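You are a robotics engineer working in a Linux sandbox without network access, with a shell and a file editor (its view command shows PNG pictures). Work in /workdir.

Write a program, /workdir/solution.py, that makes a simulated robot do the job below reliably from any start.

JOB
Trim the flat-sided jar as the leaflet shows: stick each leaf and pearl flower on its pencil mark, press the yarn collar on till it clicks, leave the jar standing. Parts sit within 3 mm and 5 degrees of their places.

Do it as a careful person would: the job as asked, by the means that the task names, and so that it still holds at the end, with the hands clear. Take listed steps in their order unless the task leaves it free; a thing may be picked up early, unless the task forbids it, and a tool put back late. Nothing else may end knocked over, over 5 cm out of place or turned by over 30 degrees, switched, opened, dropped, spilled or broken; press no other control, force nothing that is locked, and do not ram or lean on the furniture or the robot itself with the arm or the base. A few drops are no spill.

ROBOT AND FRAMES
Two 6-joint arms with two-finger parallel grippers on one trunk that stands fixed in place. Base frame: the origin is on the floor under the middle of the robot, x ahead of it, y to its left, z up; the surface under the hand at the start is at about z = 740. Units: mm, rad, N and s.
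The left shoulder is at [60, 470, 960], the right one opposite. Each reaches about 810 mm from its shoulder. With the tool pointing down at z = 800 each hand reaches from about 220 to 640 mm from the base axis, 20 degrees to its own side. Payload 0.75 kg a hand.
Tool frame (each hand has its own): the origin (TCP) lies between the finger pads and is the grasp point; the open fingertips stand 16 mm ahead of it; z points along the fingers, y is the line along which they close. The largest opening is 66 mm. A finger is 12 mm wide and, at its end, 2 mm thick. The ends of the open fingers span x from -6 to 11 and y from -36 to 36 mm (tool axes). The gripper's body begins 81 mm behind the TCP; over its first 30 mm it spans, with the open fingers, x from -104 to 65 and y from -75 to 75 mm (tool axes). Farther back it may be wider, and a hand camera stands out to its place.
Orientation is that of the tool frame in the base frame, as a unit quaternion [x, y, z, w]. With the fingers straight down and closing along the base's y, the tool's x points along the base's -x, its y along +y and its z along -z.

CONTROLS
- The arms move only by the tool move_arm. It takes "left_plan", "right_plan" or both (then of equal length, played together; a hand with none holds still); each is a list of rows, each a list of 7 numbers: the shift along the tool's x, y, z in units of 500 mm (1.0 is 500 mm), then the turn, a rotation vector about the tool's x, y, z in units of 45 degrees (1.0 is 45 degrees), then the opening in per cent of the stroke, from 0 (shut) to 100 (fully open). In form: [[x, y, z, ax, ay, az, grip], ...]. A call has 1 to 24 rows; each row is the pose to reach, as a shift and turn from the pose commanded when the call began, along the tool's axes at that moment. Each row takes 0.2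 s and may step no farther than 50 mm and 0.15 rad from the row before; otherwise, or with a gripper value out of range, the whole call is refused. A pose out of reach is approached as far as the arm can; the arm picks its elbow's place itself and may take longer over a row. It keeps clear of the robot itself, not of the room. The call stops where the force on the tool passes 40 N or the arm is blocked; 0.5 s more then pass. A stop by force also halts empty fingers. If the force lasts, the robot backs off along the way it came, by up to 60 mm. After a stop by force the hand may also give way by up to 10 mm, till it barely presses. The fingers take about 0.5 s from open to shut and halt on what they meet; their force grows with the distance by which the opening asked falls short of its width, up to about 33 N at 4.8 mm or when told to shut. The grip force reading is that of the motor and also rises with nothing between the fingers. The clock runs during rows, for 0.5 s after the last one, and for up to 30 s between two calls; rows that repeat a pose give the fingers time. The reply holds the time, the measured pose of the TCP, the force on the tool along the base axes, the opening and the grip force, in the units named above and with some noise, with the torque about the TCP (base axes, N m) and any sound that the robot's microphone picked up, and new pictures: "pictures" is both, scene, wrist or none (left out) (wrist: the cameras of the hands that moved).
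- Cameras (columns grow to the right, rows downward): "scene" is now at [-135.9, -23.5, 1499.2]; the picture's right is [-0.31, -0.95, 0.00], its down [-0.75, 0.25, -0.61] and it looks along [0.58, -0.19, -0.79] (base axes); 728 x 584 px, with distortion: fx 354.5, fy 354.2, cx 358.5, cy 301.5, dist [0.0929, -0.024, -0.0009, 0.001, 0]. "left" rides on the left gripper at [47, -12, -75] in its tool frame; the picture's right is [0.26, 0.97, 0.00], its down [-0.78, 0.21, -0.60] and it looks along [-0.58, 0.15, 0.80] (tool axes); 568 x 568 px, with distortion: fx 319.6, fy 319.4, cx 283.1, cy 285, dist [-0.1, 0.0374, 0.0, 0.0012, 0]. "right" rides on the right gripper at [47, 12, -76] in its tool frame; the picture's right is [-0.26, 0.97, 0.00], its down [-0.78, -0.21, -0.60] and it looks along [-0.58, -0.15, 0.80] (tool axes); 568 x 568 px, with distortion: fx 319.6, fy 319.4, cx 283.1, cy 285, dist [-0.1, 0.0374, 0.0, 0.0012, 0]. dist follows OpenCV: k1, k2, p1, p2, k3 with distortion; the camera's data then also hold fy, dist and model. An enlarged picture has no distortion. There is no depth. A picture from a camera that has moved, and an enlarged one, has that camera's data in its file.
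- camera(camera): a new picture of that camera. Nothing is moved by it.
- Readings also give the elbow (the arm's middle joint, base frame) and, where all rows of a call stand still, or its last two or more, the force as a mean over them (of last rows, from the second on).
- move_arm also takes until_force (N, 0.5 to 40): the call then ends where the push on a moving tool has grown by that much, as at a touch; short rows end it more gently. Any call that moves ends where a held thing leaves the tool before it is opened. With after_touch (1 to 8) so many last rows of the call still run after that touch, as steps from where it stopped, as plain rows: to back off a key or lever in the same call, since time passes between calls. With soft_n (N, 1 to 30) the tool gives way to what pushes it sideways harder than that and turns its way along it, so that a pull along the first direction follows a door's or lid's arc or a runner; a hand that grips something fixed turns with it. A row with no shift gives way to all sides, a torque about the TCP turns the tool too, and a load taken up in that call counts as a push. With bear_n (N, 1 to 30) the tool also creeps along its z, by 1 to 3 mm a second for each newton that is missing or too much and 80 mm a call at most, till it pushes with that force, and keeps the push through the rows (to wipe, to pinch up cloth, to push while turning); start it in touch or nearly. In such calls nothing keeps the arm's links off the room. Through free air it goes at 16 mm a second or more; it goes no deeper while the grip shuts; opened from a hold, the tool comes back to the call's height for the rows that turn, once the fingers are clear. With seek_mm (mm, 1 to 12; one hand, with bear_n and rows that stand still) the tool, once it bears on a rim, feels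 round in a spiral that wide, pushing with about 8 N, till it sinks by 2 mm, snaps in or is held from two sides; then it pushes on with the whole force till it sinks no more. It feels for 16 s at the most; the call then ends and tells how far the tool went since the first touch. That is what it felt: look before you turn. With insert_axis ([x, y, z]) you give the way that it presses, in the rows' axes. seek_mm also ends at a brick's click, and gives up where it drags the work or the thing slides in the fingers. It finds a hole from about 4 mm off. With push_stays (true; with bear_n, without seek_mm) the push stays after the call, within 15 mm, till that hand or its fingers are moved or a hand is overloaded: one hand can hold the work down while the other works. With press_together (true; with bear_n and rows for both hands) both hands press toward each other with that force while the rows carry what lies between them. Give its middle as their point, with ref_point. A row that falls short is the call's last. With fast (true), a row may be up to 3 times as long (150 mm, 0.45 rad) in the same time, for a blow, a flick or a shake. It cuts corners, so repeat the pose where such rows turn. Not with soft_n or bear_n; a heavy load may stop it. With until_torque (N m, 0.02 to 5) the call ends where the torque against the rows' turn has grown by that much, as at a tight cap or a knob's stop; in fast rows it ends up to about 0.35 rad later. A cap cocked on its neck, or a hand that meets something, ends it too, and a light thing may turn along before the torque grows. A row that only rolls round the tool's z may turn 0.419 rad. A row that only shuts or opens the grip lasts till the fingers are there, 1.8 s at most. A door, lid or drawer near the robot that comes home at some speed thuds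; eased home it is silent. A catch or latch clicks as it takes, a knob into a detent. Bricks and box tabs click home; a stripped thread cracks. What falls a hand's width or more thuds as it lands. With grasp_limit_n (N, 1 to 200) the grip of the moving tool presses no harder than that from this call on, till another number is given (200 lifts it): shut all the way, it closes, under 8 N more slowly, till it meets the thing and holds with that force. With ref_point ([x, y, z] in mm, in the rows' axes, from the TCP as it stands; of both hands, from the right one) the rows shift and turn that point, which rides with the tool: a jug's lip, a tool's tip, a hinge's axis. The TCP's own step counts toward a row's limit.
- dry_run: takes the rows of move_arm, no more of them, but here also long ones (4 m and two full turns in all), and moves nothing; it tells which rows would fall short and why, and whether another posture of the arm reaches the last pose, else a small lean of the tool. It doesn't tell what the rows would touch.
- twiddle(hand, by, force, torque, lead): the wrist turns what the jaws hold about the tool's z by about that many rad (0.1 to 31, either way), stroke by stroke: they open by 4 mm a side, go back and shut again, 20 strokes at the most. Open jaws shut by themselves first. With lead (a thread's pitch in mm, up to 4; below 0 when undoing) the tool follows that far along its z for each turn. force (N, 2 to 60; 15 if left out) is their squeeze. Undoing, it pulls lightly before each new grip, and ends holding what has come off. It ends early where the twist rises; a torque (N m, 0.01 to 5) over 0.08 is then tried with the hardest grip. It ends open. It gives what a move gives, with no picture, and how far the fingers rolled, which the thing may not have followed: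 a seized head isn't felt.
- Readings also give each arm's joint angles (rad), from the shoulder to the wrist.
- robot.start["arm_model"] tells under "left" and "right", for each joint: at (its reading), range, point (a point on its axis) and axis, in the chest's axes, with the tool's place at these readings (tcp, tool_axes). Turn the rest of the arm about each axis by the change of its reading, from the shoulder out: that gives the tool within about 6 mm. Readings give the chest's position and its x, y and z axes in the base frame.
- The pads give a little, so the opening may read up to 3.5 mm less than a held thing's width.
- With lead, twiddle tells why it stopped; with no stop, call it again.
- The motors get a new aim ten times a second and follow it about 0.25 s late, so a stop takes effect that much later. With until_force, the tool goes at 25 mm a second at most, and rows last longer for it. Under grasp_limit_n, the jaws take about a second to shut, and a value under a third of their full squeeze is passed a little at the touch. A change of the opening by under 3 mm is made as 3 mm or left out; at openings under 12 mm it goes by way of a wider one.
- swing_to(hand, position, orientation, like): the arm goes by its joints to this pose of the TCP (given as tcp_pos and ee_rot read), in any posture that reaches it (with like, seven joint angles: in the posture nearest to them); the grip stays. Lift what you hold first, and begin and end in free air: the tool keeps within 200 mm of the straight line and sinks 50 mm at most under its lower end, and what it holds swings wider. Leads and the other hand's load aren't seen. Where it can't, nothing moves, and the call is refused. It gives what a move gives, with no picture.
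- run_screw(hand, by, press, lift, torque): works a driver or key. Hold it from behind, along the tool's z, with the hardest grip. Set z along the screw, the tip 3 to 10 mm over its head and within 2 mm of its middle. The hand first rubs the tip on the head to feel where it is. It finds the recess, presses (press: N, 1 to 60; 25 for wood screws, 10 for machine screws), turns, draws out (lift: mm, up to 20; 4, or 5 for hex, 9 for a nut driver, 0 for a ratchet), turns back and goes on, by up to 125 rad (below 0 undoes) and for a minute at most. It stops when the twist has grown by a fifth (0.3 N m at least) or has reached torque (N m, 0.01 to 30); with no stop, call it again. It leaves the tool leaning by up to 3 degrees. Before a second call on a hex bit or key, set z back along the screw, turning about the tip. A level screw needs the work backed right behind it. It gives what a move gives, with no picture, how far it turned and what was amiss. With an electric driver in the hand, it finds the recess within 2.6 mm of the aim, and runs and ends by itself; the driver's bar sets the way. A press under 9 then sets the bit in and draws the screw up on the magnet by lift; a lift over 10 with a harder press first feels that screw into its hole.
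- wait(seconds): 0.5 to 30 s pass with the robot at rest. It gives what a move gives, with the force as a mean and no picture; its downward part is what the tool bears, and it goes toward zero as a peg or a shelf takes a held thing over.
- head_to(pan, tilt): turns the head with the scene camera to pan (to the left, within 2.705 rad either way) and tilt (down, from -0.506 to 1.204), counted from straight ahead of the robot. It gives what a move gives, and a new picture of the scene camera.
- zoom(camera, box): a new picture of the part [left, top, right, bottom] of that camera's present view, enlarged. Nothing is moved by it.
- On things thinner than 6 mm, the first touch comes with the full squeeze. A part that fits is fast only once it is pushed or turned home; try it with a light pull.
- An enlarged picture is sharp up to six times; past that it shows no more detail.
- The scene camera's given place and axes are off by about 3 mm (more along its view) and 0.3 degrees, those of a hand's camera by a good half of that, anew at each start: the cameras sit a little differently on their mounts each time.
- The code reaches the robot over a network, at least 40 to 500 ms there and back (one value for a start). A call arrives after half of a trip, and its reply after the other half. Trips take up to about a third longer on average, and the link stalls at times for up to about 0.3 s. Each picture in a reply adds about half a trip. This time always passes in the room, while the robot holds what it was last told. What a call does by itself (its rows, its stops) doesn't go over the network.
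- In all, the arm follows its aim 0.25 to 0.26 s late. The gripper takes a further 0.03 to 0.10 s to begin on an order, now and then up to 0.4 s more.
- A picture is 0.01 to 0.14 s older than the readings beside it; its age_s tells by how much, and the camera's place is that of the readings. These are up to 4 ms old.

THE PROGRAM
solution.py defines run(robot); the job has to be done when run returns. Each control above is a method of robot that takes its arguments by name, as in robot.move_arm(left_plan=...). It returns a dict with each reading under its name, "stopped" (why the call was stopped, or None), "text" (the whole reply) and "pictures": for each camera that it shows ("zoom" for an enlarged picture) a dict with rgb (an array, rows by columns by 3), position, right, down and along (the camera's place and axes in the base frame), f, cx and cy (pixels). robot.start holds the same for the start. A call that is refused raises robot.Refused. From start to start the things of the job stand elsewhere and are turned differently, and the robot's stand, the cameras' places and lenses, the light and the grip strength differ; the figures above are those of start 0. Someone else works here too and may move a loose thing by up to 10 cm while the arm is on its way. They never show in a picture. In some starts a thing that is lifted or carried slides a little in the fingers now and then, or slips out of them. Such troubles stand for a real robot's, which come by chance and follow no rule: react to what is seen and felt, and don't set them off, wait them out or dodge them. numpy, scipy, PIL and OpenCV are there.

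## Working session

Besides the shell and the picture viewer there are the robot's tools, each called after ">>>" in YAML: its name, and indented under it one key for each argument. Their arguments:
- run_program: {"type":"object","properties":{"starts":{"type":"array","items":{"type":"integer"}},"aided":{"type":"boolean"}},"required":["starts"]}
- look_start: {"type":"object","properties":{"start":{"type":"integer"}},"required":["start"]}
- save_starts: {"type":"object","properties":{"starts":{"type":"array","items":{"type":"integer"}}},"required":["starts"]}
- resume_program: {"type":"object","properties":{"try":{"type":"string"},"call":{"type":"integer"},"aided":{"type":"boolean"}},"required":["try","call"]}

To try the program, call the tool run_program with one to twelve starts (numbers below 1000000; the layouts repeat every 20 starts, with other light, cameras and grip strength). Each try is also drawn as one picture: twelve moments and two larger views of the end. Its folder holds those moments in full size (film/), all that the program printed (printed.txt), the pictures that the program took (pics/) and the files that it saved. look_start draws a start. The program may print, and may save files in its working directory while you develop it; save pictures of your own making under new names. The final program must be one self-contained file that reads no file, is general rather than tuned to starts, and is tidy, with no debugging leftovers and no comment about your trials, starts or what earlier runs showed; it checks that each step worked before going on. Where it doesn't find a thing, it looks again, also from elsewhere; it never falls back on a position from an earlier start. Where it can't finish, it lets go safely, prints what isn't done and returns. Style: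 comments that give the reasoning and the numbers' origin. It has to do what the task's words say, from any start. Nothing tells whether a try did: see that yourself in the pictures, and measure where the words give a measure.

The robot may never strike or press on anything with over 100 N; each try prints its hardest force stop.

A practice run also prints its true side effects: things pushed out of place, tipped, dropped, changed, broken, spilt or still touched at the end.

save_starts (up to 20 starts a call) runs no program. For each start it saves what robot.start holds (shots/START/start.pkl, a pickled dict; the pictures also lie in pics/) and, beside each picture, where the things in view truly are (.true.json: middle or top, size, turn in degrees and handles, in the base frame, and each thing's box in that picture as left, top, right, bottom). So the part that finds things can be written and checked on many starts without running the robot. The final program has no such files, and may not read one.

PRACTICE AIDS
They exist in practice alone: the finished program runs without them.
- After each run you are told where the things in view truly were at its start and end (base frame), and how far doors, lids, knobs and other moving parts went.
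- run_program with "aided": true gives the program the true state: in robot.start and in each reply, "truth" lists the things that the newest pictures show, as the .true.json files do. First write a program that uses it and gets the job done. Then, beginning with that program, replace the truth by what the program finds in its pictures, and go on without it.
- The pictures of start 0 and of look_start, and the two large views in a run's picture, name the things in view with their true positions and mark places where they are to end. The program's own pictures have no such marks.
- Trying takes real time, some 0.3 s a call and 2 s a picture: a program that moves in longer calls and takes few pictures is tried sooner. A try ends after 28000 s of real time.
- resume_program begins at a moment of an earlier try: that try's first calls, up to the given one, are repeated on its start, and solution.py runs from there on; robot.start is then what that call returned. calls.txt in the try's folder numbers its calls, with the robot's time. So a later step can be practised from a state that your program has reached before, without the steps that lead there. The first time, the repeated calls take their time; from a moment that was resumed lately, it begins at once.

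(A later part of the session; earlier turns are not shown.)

View /workdir/pics/m.png

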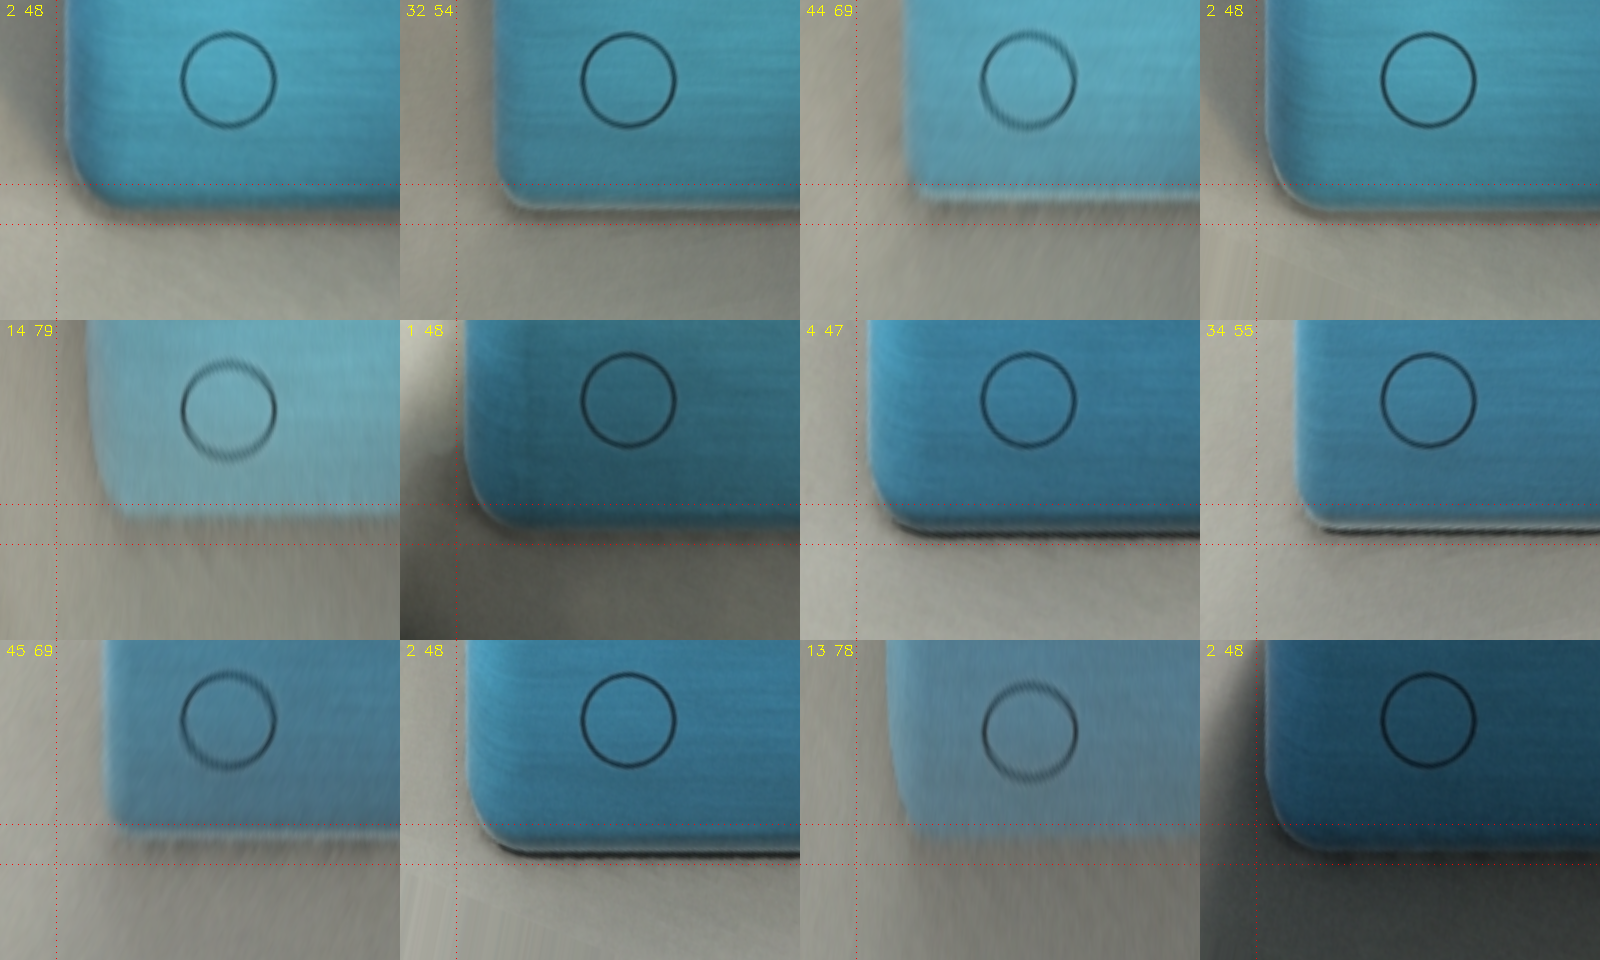

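```bash
cd /workdir && ls && wc -l src/*.py && cat src/a_geom.py src/b_pic.py
```

```text
D.pkl
an1.py
an2.py
an3.py
an4.py
cam0.py
e1.py
e2.py
e3.py
e4.py
e5.py
e6.py
kin0.py
lg.sh
m1.txt
m2.txt
mc.py
mk.sh
mm.py
mock.py
mont.py
off.py
old
pics
pl1.py
rp.py
runs
shots
solution.py
src
start0
starts.txt
t.py
t2.py
t3.py
t_bed.py
t_leaf.py
t_smoke.py
xlib.py
xvis.py
    76 src/a_geom.py
   147 src/b_pic.py
   128 src/c_shapes.py
   195 src/c_sight.py
   355 src/d_arm.py
    49 src/dev.py
   184 src/e_plan.py
   101 src/f_scene.py
   504 src/g_job.py
    48 src/x1.py
   101 src/x2.py
   117 src/x3.py
   119 src/x4.py
    26 src/x5.py
     2 src/x6.py
    30 src/x7.py
    14 src/x8.py
  2196 total
import cv2
import numpy as np
from scipy.ndimage import gaussian_filter1d
from scipy.optimize import least_squares
from scipy.spatial import ConvexHull
from scipy.spatial.transform import Rotation

TABLE = 740.0
DOWN = np.diag([-1.0, 1.0, -1.0])


def skew(v):
    return np.array([[0, -v[2], v[1]], [v[2], 0, -v[0]], [-v[1], v[0], 0]])


def turn(w):
    return cv2.Rodrigues(np.asarray(w, float))[0]


def rotvec(R):
    return Rotation.from_matrix(R).as_rotvec()


def rot_x(deg):
    return turn([np.radians(deg), 0, 0])


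def rot_y(deg):
    return turn([0, np.radians(deg), 0])


def rot_z(deg):
    return turn([0, 0, np.radians(deg)])


def pose(R=np.eye(3), p=(0, 0, 0)):
    T = np.eye(4)
    T[:3, :3], T[:3, 3] = R, p
    return T


def shift(x, y, z):
    return pose(p=(x, y, z))


def inv(T):
    return pose(T[:3, :3].T, -T[:3, :3].T @ T[:3, 3])


def apply(T, points):
    return np.asarray(points, float) @ T[:3, :3].T + T[:3, 3]


def gap(A, B):
    """Shift and rotation vector that lead from pose A to pose B, in base axes."""
    return np.r_[B[:3, 3] - A[:3, 3], rotvec(B[:3, :3] @ A[:3, :3].T)]


def between(A, B, f):
    d = gap(A, B) * f
    return pose(turn(d[3:]) @ A[:3, :3], A[:3, 3] + d[:3])


def heading(T):
    """Direction of a frame's x axis seen from above, in degrees."""
    return np.degrees(np.arctan2(T[1, 0], T[0, 0]))


def wrap(deg, period=360):
    return (deg + period / 2) % period - period / 2


def norm(v):
    return float(np.linalg.norm(v))


class Picture:
    """A picture with its lens and the camera's pose in the base frame."""

    def __init__(self, data, cast=0.0):
        self.rgb = np.asarray(data['rgb'])
        self.f = np.array([data['f'], data.get('fy', data['f'])])
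        self.c = np.array([data['cx'], data['cy']])
        self.dist = np.array(data.get('dist', np.zeros(5)), float)
        axes = np.array([data['right'], data['down'], data['along']]).T
        self.T = pose(Rotation.from_matrix(axes).as_matrix(), data['position'])
        self.size = np.array(self.rgb.shape[1::-1])
        self.clear = np.ones(self.rgb.shape[:2], np.float32)
        self.cast, self.blurred = cast, {}

    def pixels(self, points):
        """Pixels of points given in the camera's frame (OpenCV lens model)."""
        x, y = np.moveaxis(points[..., :2] / np.maximum(points[..., 2:], 1), -1, 0)
        k1, k2, p1, p2, k3 = self.dist
        r = np.minimum(x * x + y * y, 3)
        g = 1 + r * (k1 + r * (k2 + r * k3))
        bent = [x * g + 2 * p1 * x * y + p2 * (r + 2 * x * x), y * g + p1 * (r + 2 * y * y) + 2 * p2 * x * y]
        return np.stack(bent, -1) * self.f + self.c

    def project(self, points):
        return self.pixels(apply(inv(self.T), points))

    def inside(self, uv, margin=2):
        return ((uv > margin) & (uv < self.size - 1 - margin)).all(-1)

    def shows(self, uv):
        return self.inside(uv, 0) & (sample(self.clear, uv) > 0.5)

    def hide(self, points):
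        cv2.fillConvexPoly(self.clear, cv2.convexHull(self.project(points).astype(np.int32)), 0)

    def grain(self, point):
        """The size of a pixel at this point, in mm."""
        return norm(point - self.T[:3, 3]) / self.f[0]

    def tints(self, point, blur):
        """Blueness, greenness and lightness as logarithms, so that the light's strength drops out of differences."""
        key = round(2 * np.log2(max(blur / self.grain(point), 0.5)))
        if key not in self.blurred:
            r, g, b = cv2.split(np.log(self.rgb.astype(np.float32) + 8))
            self.blurred[key] = cv2.GaussianBlur(cv2.merge([b - r - self.cast, 2 * g - r - b, (r + g + b) / 3]), (0, 0), 2 ** (key / 2))
        return self.blurred[key]

    def grey_cast(self):
        """The blueness that this camera and light give to grey things, such as the table and the leaflet."""
        r, _, b = np.log(self.rgb.reshape(-1, 3).T + 8.0)
        grey = (abs(b - r) < 0.3) & (r > np.median(r))
        return float(np.median((b - r)[grey])) if grey.any() else 0.0

    def box(self, points, margin):
        """The box to enlarge so that it holds the points; no smaller than the sixth up to which it is sharp."""
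        points = np.reshape(points, (-1, 3))
        uv = self.project(points)
        half = np.ptp(uv, axis=0) / 2 + margin * self.f / norm(points.mean(0) - self.T[:3, 3])
        half = (self.size - 2) * np.clip((half / self.size).max(), 1 / 12, 1 / 2)
        middle = np.clip((uv.min(0) + uv.max(0)) / 2, half, self.size - 1 - half)
        return [int(b) for b in (*(middle - half), *(middle + half))]


def sample(image, uv):
    uv = uv.astype(np.float32)
    return cv2.remap(image, uv[..., 0], uv[..., 1], cv2.INTER_LINEAR, borderMode=cv2.BORDER_REPLICATE)


def on_plane(C, rays):
    """Where rays (camera frame) meet the plane z = 0 of the frame C, in that frame."""
    back = inv(C)
    d = rays @ back[:3, :3].T
    return back[:3, 3] - d * (back[2, 3] / d[..., 2:])


FINGER_EDGES = [((0, -0.05, 16), (1, 0, 0), (0, 7.5), (0, -1, 0)),
                ((-1.06, -0.1, 16), (-0.357, 0.101, -1), (2, 22), (-1, -1, 0)),
                ((8.74, 2.11, 16), (0.205, 0.442, -1), (1.5, 10), (1, 0, 0))]


def finger_outline(picture, mount, opening):
    """Pixels on the fingertips' outline and its outward normals there."""
    rows = []
    for side in (-1, 1):
        for start, way, span, out in FINGER_EDGES:
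            for t in np.linspace(*span, 8):
                p = np.add(start, np.multiply(way, t)) + [0, opening / 2, 0]
                rows.append(np.array([p, p + np.multiply(way, 0.1), p + np.multiply(out, 0.1)]) * [1, side, 1])
    uv, along, outward = np.moveaxis(picture.pixels(apply(inv(mount), np.array(rows))), 1, 0)
    normal = (along - uv)[:, ::-1] * [1, -1]
    normal /= np.linalg.norm(normal, axis=1)[:, None]
    return uv, normal * np.sign(((outward - uv) * normal).sum(1))[:, None]


def between_fingers(picture, mount, opening):
    """A mask of the part of a hand's picture that its fingers leave free, with 0.4 mm to spare."""
    clear = np.ones(picture.rgb.shape[:2], np.uint8)
    (far, far_way), (near, near_way) = [np.array(edge[:2]) for edge in FINGER_EDGES[1:]]
    corners = np.array([far + [-0.7, -0.3, 0.4], near + [0.3, -2.5, 0.4], near + 22 * near_way + [0.4, -0.4, 0],
                        near + 70 * near_way, (0, 100, -50), (-25, 100, -50), far + 70 * far_way - [0.5, 0, 0]])
    for side in (-1, 1):
        points = apply(inv(mount), (corners + [0, opening / 2, 0]) * [1, side, 1])
        uv = points[:, :2] / np.maximum(points[:, 2:], 5) * picture.f + picture.c
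        cv2.fillConvexPoly(clear, cv2.convexHull(uv.astype(np.int32)), 0)
    return clear.astype(np.float32)


def fit_mount(views, mount):
    """The camera's true pose on the gripper, from (picture, opening) views of the dark fingertips."""
    images = [cv2.GaussianBlur(np.log(p.rgb.astype(np.float32).sum(2) + 20), (0, 0), 0.8) for p, _ in views]
    spread = np.r_[2, 2, 6, 0.004, 0.004, 0.004]

    def moved(x):
        return mount @ pose(turn(x[3:]), x[:3])

    def darkness(x):
        total = 0
        for (picture, opening), image in zip(views, images):
            uv, normal = finger_outline(picture, moved(x), opening)
            sides = sample(image, uv[:, None] + np.array([-4, 4])[:, None] * normal[:, None])
            total += np.clip(sides[:, 1] - sides[:, 0], 0, 0.4).mean()
        return total

    grid = [np.r_[a, b, c, 0, 0, 0] for a in np.arange(-4.5, 5, 1.5) for b in np.arange(-4.5, 5, 1.5)
            for c in np.arange(-12, 13, 3)]
    x = max(grid, key=darkness)
    for reach in (12, 6, 3):
        found = []
        for (picture, opening), image in zip(views, images):
            uv, normal = finger_outline(picture, moved(x), opening)
            t = np.arange(-reach - 1, reach + 1.01, 0.1)
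            level = sample(np.exp(image), uv[:, None] + t[:, None] * normal[:, None])
            rise = level[:, 20:] - level[:, :-20]
            seen = (rise.max(1) > 0.15 * level[:, 0]) & picture.inside(uv, reach + 2)
            found.append((uv + t[rise.argmax(1) + 10, None] * normal, seen))

        def misses(x):
            out = []
            for (picture, opening), (edge, seen) in zip(views, found):
                uv, normal = finger_outline(picture, moved(x), opening)
                out.append(((edge - uv) * normal).sum(1)[seen])
            return np.concatenate(out)

        x = least_squares(lambda x: np.r_[misses(x) / 0.5, x / spread], x, x_scale=spread, loss='soft_l1').x
    return moved(x), (abs(misses(x)) < 1).sum() / (48 * len(views))
```

```bash
cd /workdir && cat src/c_shapes.py src/c_sight.py
```

```text
BLUE, NAVY, PALE, WOOD, LINE = range(5)
MARKS = [pose(rot_z(angle), (u, v, 0)) for u, v, angle in [(-19.5, 79, 112), (0, 82, 90), (19.5, 79, 68), (-16.5, 43, 90),
                                                           (16.5, 43, 90), (-16.5, 18, 90), (16.5, 18, 90)]]
NECK = np.array([0, 121.0, -25])


def ring(radius, z, n=24):
    t = np.arange(n) * 2 * np.pi / n
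    return np.c_[radius * np.cos(t), radius * np.sin(t), np.full(n, z)]


def rounded(half_x, half_y, radius, z):
    t = np.radians((np.arange(4)[:, None] * 90 + np.linspace(0, 90, 5)).ravel())
    corner = np.repeat([(1, 1), (-1, 1), (-1, -1), (1, -1)], 5, axis=0) * [half_x - radius, half_y - radius]
    return np.c_[corner + radius * np.c_[np.cos(t), np.sin(t)], np.full(20, z)]


def lens(half_length, half_width, z):
    """A leaf shape of two arcs, long along x."""
    r = (half_length ** 2 + half_width ** 2) / (2 * half_width)
    t = np.linspace(-1, 1, 13)[:-1] * np.arcsin(half_length / r)
    arc = np.c_[-r * np.sin(t), r * np.cos(t) - r + half_width, np.full(12, z)]
    return np.vstack([arc, arc * [-1, -1, 1]])


def along(loop, n, kind, spread, on_face=False):
    """n edge points on a closed line that has the thing on its left: rows of point, direction, kind and error in mm."""
    sides = np.roll(loop, -1, 0) - loop
    lengths = np.linalg.norm(sides, axis=1) + 1e-9
    ends = np.cumsum(lengths)
    s = (np.arange(n) + 0.5) / n * ends[-1]
    i = np.searchsorted(ends, s)
    ways = sides[i] / lengths[i, None]
    return np.c_[loop[i] + ways * (s - ends[i] + lengths[i])[:, None], ways, np.tile([kind, spread, on_face], (n, 1))]


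def flatten(points, eye):
    """The points as an eye sees them, in a picture whose axes turn the same way as x and y do from above."""
    z = eye - points.mean(0)
    x = np.cross([0.3, 0.5, 0.1], z)
    axes = np.array([x, np.cross(z, x), z])
    seen = (points - eye) @ (axes / np.linalg.norm(axes, axis=1)[:, None]).T
    return (-1000 * seen[:, :2] / seen[:, 2:]).astype(np.float32)


def silhouette(cloud, eye):
    return cloud[cv2.convexHull(flatten(cloud, eye), returnPoints=False)[:, 0]]


class Shape:
    """A convex thing: its points, the colour inside its outline, and the size in mm of a step in searching for it."""

    def __init__(self, cloud, kind, cell, spread, period=180):
        self.cloud, self.kind, self.cell, self.spread, self.period = cloud, kind, cell, spread, period
        self.middle = (cloud.min(0) + cloud.max(0)) / 2
        self.radius = np.linalg.norm(cloud - self.middle, axis=1).max()

    def edges(self, eye):
        return along(silhouette(self.cloud, eye), 48, self.kind, self.spread)


class Leaf(Shape):
    def __init__(self):
        super().__init__(np.vstack([lens(13.9, 5.4, 4), lens(13.9, 5.4, 0.3)]), NAVY, 0.6, 0.25)

    def edges(self, eye):
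        """The glossy wall mirrors what is around it, unless it is seen from the side."""
        return along(silhouette(self.cloud[:24 if eye[2] > 0.72 * norm(eye) else 48], eye), 48, NAVY, self.spread)


class Collar(Shape):
    def __init__(self):
        super().__init__(np.vstack([ring(25.2, -7), ring(25.2, 7), ring(24, 8), ring(24, -8)]), BLUE, 1.0, 0.3, 30)

    def edges(self, eye):
        """The outline, and that of the hole as far as one can see through it."""
        rims = [ring(21.3, z * np.sign(eye[2])) for z in (6.5, -6.5)]
        found = [super().edges(eye)]
        for rim, other in (rims, rims[::-1]):
            rows = along(rim[::-1] if eye[2] > 0 else rim, 28, BLUE, 0.4)
            flat = flatten(np.vstack([other, rows[:, :3]]), eye)
            found.append(rows[[cv2.pointPolygonTest(flat[:24], tuple(p), False) > 0 for p in flat[24:].tolist()]])
        return np.vstack(found)


class Jar(Shape):
    UPRIGHT = pose(rot_x(-90), (0, 0, -25))

    def __init__(self):
        levels = [(0, 2.5), (2.5, 0), (58, 0), (105, 0), (111, 5)]
        super().__init__(apply(self.UPRIGHT, np.vstack([rounded(38 - i, 25 - i, 9.5 - i, v) for v, i in levels])),
                         BLUE, 1.6, 0.6)
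        self.stuck = {}

    def edges(self, eye):
        """The outline, the near side of the border between blue and white, and the marks that are still bare."""
        outline = along(silhouette(self.cloud, eye), 72, BLUE, self.spread)
        outline[outline[:, 1] > 58, 6] = PALE
        border = along(apply(self.UPRIGHT, rounded(38, 25, 9.5, 58))[::-1], 60, BLUE, 0.5)
        sight = eye - border[:, :3]
        facing = (np.cross([0, 1, 0], border[:, 3:6]) * sight).sum(1) / np.linalg.norm(sight, axis=1)
        found = [outline, border[facing > 0.2]]
        if eye[2] > 0.3 * norm(eye - self.middle):
            for k, (mark, part) in enumerate(zip(MARKS, PARTS)):
                if k in self.stuck:
                    found.append(along(silhouette(apply(self.stuck[k], part.cloud), eye), 16, part.kind, 0.4, True))
                else:
                    line = lens(12.6, 4.73, 0) if part is LEAF else ring(5.7, 0)
                    found.append(along(apply(mark, line), 24, LINE, 0.12, True))
        return np.vstack(found)


LEAF = Leaf()
FLOWER = Shape(np.vstack([ring(7.6, 0), ring(7.6, 1), ring(6.6, 4), ring(4.5, 5.6)]), PALE, 0.6, 0.3, 72)
BOARD = Shape(np.vstack([rounded(100, 120, 8, z) for z in (0, 18)]), WOOD, 5.0, 1.0)
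COLLAR = Collar()
PARTS = [LEAF] * 3 + [FLOWER] * 4


def standing(x, y, yaw):
    R = rot_z(yaw) @ rot_x(90)
    return pose(R, np.array([x, y, TABLE]) + 25 * R[:, 2])


def lying(x, y, yaw):
    return pose(rot_z(yaw), (x, y, TABLE + 50))


def ramp(x, low, high):
    return np.clip((x - low) / (high - low), 0, 1)


def likeness(kind, tints):
    blue, green, light = np.moveaxis(tints, -1, 0)
    if kind == BLUE:
        return ramp(blue, 0.1, 0.3)
    if kind == NAVY:
        return ramp(blue, 0.1, 0.35) * ramp(green - 0.25 * blue, 0.15, 0.0)
    if kind == WOOD:
        return ramp(blue, -0.2, -0.35) * ramp(green, 0.5, 0.3)
    return ramp(abs(blue), 0.4, 0.25) * ramp(green, -0.25, -0.12) * ramp(light, 3.9, 4.2)


def contrast(kind, inner, outer):
    """How strongly two sides differ where the inner one has the thing's colour. Shadows count less than hues."""
    return np.sqrt((inner - outer) ** 2 @ np.float32([1, 0.5, 0.4])) * likeness(kind, inner)


def edges_in(picture, shape, T):
    """A shape's edge points in the base frame, their outward normals across the line of sight, kinds and errors."""
    eye = picture.T[:3, 3]
    rows = shape.edges(apply(inv(T), eye))
    points = apply(T, rows[:, :3])
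    normals = np.cross(rows[:, 3:6] @ T[:3, :3].T, eye - points)
    return points, normals / np.linalg.norm(normals, axis=1)[:, None], rows[:, 6], rows[:, 7], rows[:, 8] > 0


def search(picture, shape, guesses, reach):
    """Slides each guessed pose level over the picture by up to `reach`: the best (score, pose) at each good place."""
    middle = apply(guesses[0], shape.middle)
    plane = inv(picture.T) @ shift(*middle)
    cell, m = shape.cell, int(reach / shape.cell)
    outlines = []
    for T in guesses:
        points, normals, kinds, _, _ = edges_in(picture, shape, T)
        a, b = (on_plane(plane, apply(inv(picture.T), p))[:, :2] for p in (points, points + 0.1 * normals))
        ways = np.round(np.arctan2(*(b - a).T[::-1]) * 8 / np.pi) % 16
        outlines.append(np.round(np.c_[a / cell, ways, kinds]).astype(int)[kinds != LINE])
    n = m + min(max(abs(o[:, :2]).max() for o in outlines), 150) + 2
    X, Y = np.meshgrid(*[np.arange(-n, n + 1.0)] * 2)
    uv = picture.project(middle + np.dstack([X, Y, 0 * X]) * cell)
    flat, clear = sample(picture.tints(middle, 0.5 * cell), uv), picture.shows(uv).astype(np.float32)
    maps = {}
    for way, kind in {tuple(row) for o in outlines for row in o[:, 2:]}:
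        step = 1.6 * np.array([np.cos(way * np.pi / 8), np.sin(way * np.pi / 8)])
        inner, outer = (sample(flat, np.dstack([X, Y]) + n + side * step) for side in (-1, 1))
        strength = contrast(kind, inner, outer)
        maps[way, kind] = np.where(clear, strength / (strength + 0.3), 0.15)
    scores = np.array([sum(maps[way, kind][n + y - m:n + y + m + 1, n + x - m:n + x + m + 1]
                           for x, y, way, kind in o if max(abs(x), abs(y)) <= n - m) / len(o) + np.zeros((2 * m + 1,) * 2)
                       for o in outlines])
    best, apart = scores.max(0), 2 * int(0.5 * shape.radius / cell) + 1
    peaks = np.argwhere((best == cv2.dilate(best, np.ones((apart, apart)))) & (best > 0.2))
    return sorted(((best[y, x], shift((x - m) * cell, (y - m) * cell, 0) @ guesses[scores[:, y, x].argmax()])
                   for y, x in peaks), key=lambda found: -found[0])


def measure(picture, shape, T, width):
    """Looks `width` mm to both sides of each edge point for the true edge, or pencil line, in the picture."""
    points, normals, kinds, spreads, face = edges_in(picture, shape, T)
    offsets, found, visible = np.zeros(len(points)), np.zeros(len(points), bool), np.zeros(len(points), bool)
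    for kind, fine in set(zip(kinds, face)):
        if fine and width > 4.5:
            continue
        rows = np.flatnonzero((kinds == kind) & (face == fine))
        side = max(0.7 if fine else 0.35 * width, 0.4, 1.5 * picture.grain(T[:3, 3]))
        t = np.linspace(-1, 1, 41) * (min(width, 2.5) if fine else width)
        uv = [picture.project(points[rows, None] + (t + s)[:, None] * normals[rows, None]) for s in (-side, 0, side)]
        inner, on, outer = (sample(picture.tints(T[:3, 3], 0.15 if kind == LINE else 0.4 * side), u) for u in uv)
        if kind == LINE:
            strength = np.minimum(inner, outer)[..., 2] - on[..., 2]
        else:
            strength = contrast(kind, inner, outer)
        shown = picture.shows(uv[0]) & picture.shows(uv[2])
        strength = gaussian_filter1d(strength * shown, 1.5, axis=1)
        j = (strength * (1 - 0.3 * (t / t[-1]) ** 2)).argmax(1)
        top = strength[np.arange(len(rows)), j, None]
        weights = np.maximum(strength - 0.6 * top, 0) * (abs(t - t[j, None]) < 1.2 * side) + 1e-9
        offsets[rows] = weights @ t / weights.sum(1)
        visible[rows] = shown[:, 14:27].all(1)
        found[rows] = visible[rows] & (top[:, 0] > (0.05 if kind == LINE else 0.1)) & (j > 0) & (j < 40)
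    return points, normals, kinds, spreads, face, offsets, found, visible


def petal_turn(picture, T):
    """By how many degrees a flower's pearls are turned from its x axis: they are lighter than the gaps between."""
    points = np.array([ring(r, 4, 60) for r in (3.5, 4.5, 5.5)])
    uv = picture.project(apply(T, points))
    light, shown = sample(picture.tints(T[:3, 3], 0.3), uv)[..., 2], picture.shows(uv)
    light = (light - gaussian_filter1d(light, 5, mode='wrap')) * shown
    wave = (light * np.exp(5j * np.arctan2(points[..., 1], points[..., 0]))).sum() / max(shown.sum(), 1)
    return np.degrees(np.angle(wave)) / 5, abs(wave)


class Fit:
    """The pose near a guess at which a shape's edges lie on those in the pictures.

    `spread` says how far the guess may be off: a shift of the shape's middle and a turn about it, in base axes.
    """

    def __init__(self, pictures, shape, guess, spread, widths=(4, 2.5, 1.5, 1, 0.7)):
        self.shape, self.T = shape, guess
        spread, swell = np.r_[spread, 0.5 * shape.spread], 0.0
        for width in shape.cell * np.array(widths):
            points, normals, kinds, errors, face, offsets, found, visible = (
                np.concatenate(part) for part in zip(*[measure(p, shape, self.T, width) for p in pictures]))
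            before, middle = self.T, apply(self.T, shape.middle)
            H = np.c_[normals, np.cross(points - middle, normals), kinds != LINE]
            gone = np.r_[gap(guess @ shift(*shape.middle), before @ shift(*shape.middle)), 0]
            errors = np.maximum(errors, np.where(face, 0.35, 0.25) * (width - shape.cell))
            x = np.r_[np.zeros(6), swell]
            for scale in (6, 4, 3, 2, 2, 2):
                weights = found / errors ** 2 / (1 + ((offsets - H @ x) / (scale * errors)) ** 2) ** 2 / 3
                information, pull = H.T @ (weights[:, None] * H), H.T @ (weights * offsets)
                x = np.linalg.solve(information + np.diag(spread ** -2), pull - gone / spread ** 2)
            swell = x[6]
            self.T = shift(*x[:3]) @ about(before, middle, turn(x[3:6]))
        hits = found & (abs(offsets - H @ x) < 2 * errors + 0.1)
        self.share, self.face = (hits[rows].sum() / max(visible[rows].sum(), 20) for rows in (~face, face))
        self.face_shown = visible[face].sum() >= 20
        self.swell = swell
        loose = np.r_[50, 50, 50, 0.5, 0.5, 0.5, spread[6]] ** -2
        self.covariance = np.linalg.inv(information + np.diag(loose))[:6, :6]
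        self.pearls = 1.0
        if shape in PARTS:
            ray = self.T[:3, 3] - pictures[-1].T[:3, 3]
            self.covariance[:3, :3] += np.outer(ray, ray) * 0.05 ** 2
        if shape is FLOWER:
            angle, self.pearls = petal_turn(pictures[-1], self.T)
            self.T = self.T @ pose(rot_z(angle))
            self.covariance[5] = self.covariance[:, 5] = 0
            self.covariance[5, 5] = 0.02 ** 2

    @property
    def good(self):
        if self.face_shown:
            return self.face > 0.55 and self.share > 0.45
        return self.share > 0.7 and self.pearls > 0.015


def about(T, point, R):
    """The pose T turned by R about a point."""
    return shift(*point) @ pose(R) @ shift(*-point) @ T


def spun(T, shape, angles):
    return [about(T, apply(T, shape.middle), rot_z(angle)) for angle in angles]


def unsure(picture, shape, guesses):
    """More guesses, for a camera that may be rolled by 8 degrees and 15 mm nearer or farther than it is thought."""
    middle = apply(guesses[0], shape.middle)
    ray = (middle - picture.T[:3, 3]) / norm(middle - picture.T[:3, 3])
    return [shift(*ray * depth) @ about(T, middle, turn(ray * np.radians(roll)))
            for T in guesses for depth in (0, -13, 13) for roll in (0, -4, 4, -8, 8)]


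def scan(picture, shape, guesses, middle, half, tile):
    """Searches a rectangle tile by tile, since a thing's outline changes with the direction it is seen from."""
    found = []
    xs, ys = (m + (np.arange(n) - (n - 1) / 2) * 2 * h / n
              for m, h in zip(middle, half) for n in [int(np.ceil(2 * h / tile))])
    for x in xs:
        for y in ys:
            there = [shift(*np.r_[(x, y) - apply(T, shape.middle)[:2], 0]) @ T for T in guesses]
            if picture.inside(picture.project(apply(there[0], shape.middle)), -tile / 2 / picture.grain(there[0][:3, 3])):
                found += search(picture, shape, there, 0.55 * tile)
    distinct = []
    for score, T in sorted(found, key=lambda found: -found[0]):
        if all(norm(apply(T, shape.middle) - apply(other, shape.middle)) > 0.7 * shape.radius for _, other in distinct):
            distinct.append((score, T))
    return distinct


def recognise(picture, shape, expected, spread, reach):
    """The fit of a shape that is within about `spread` (shift and turn) and at most `reach` of a pose; or None."""
    loose = 2 * spread + [2, 2, 0, 0, 0, 0.1]
    big = isinstance(shape, Jar)
    if big and reach < 20:
        fit = Fit([picture], shape, expected, loose)
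        if fit.good:
            return fit
    angles = np.arange(-90, 90, 7.5)
    guesses = spun(expected, shape, [0] if shape is FLOWER else angles[abs(angles) < 8 + 170 * spread[5]])
    if big and norm(spread[3:5]) > 0.025:
        guesses = unsure(picture, shape, [expected])
    for _, T in search(picture, shape, guesses, reach)[:3]:
        fit = Fit([picture], shape, T, loose, (6, 4, 2.5, 1.5, 1, 0.7) if big else (4, 2.5, 1.5, 1, 0.7))
        if fit.good:
            return fit
    return None
```

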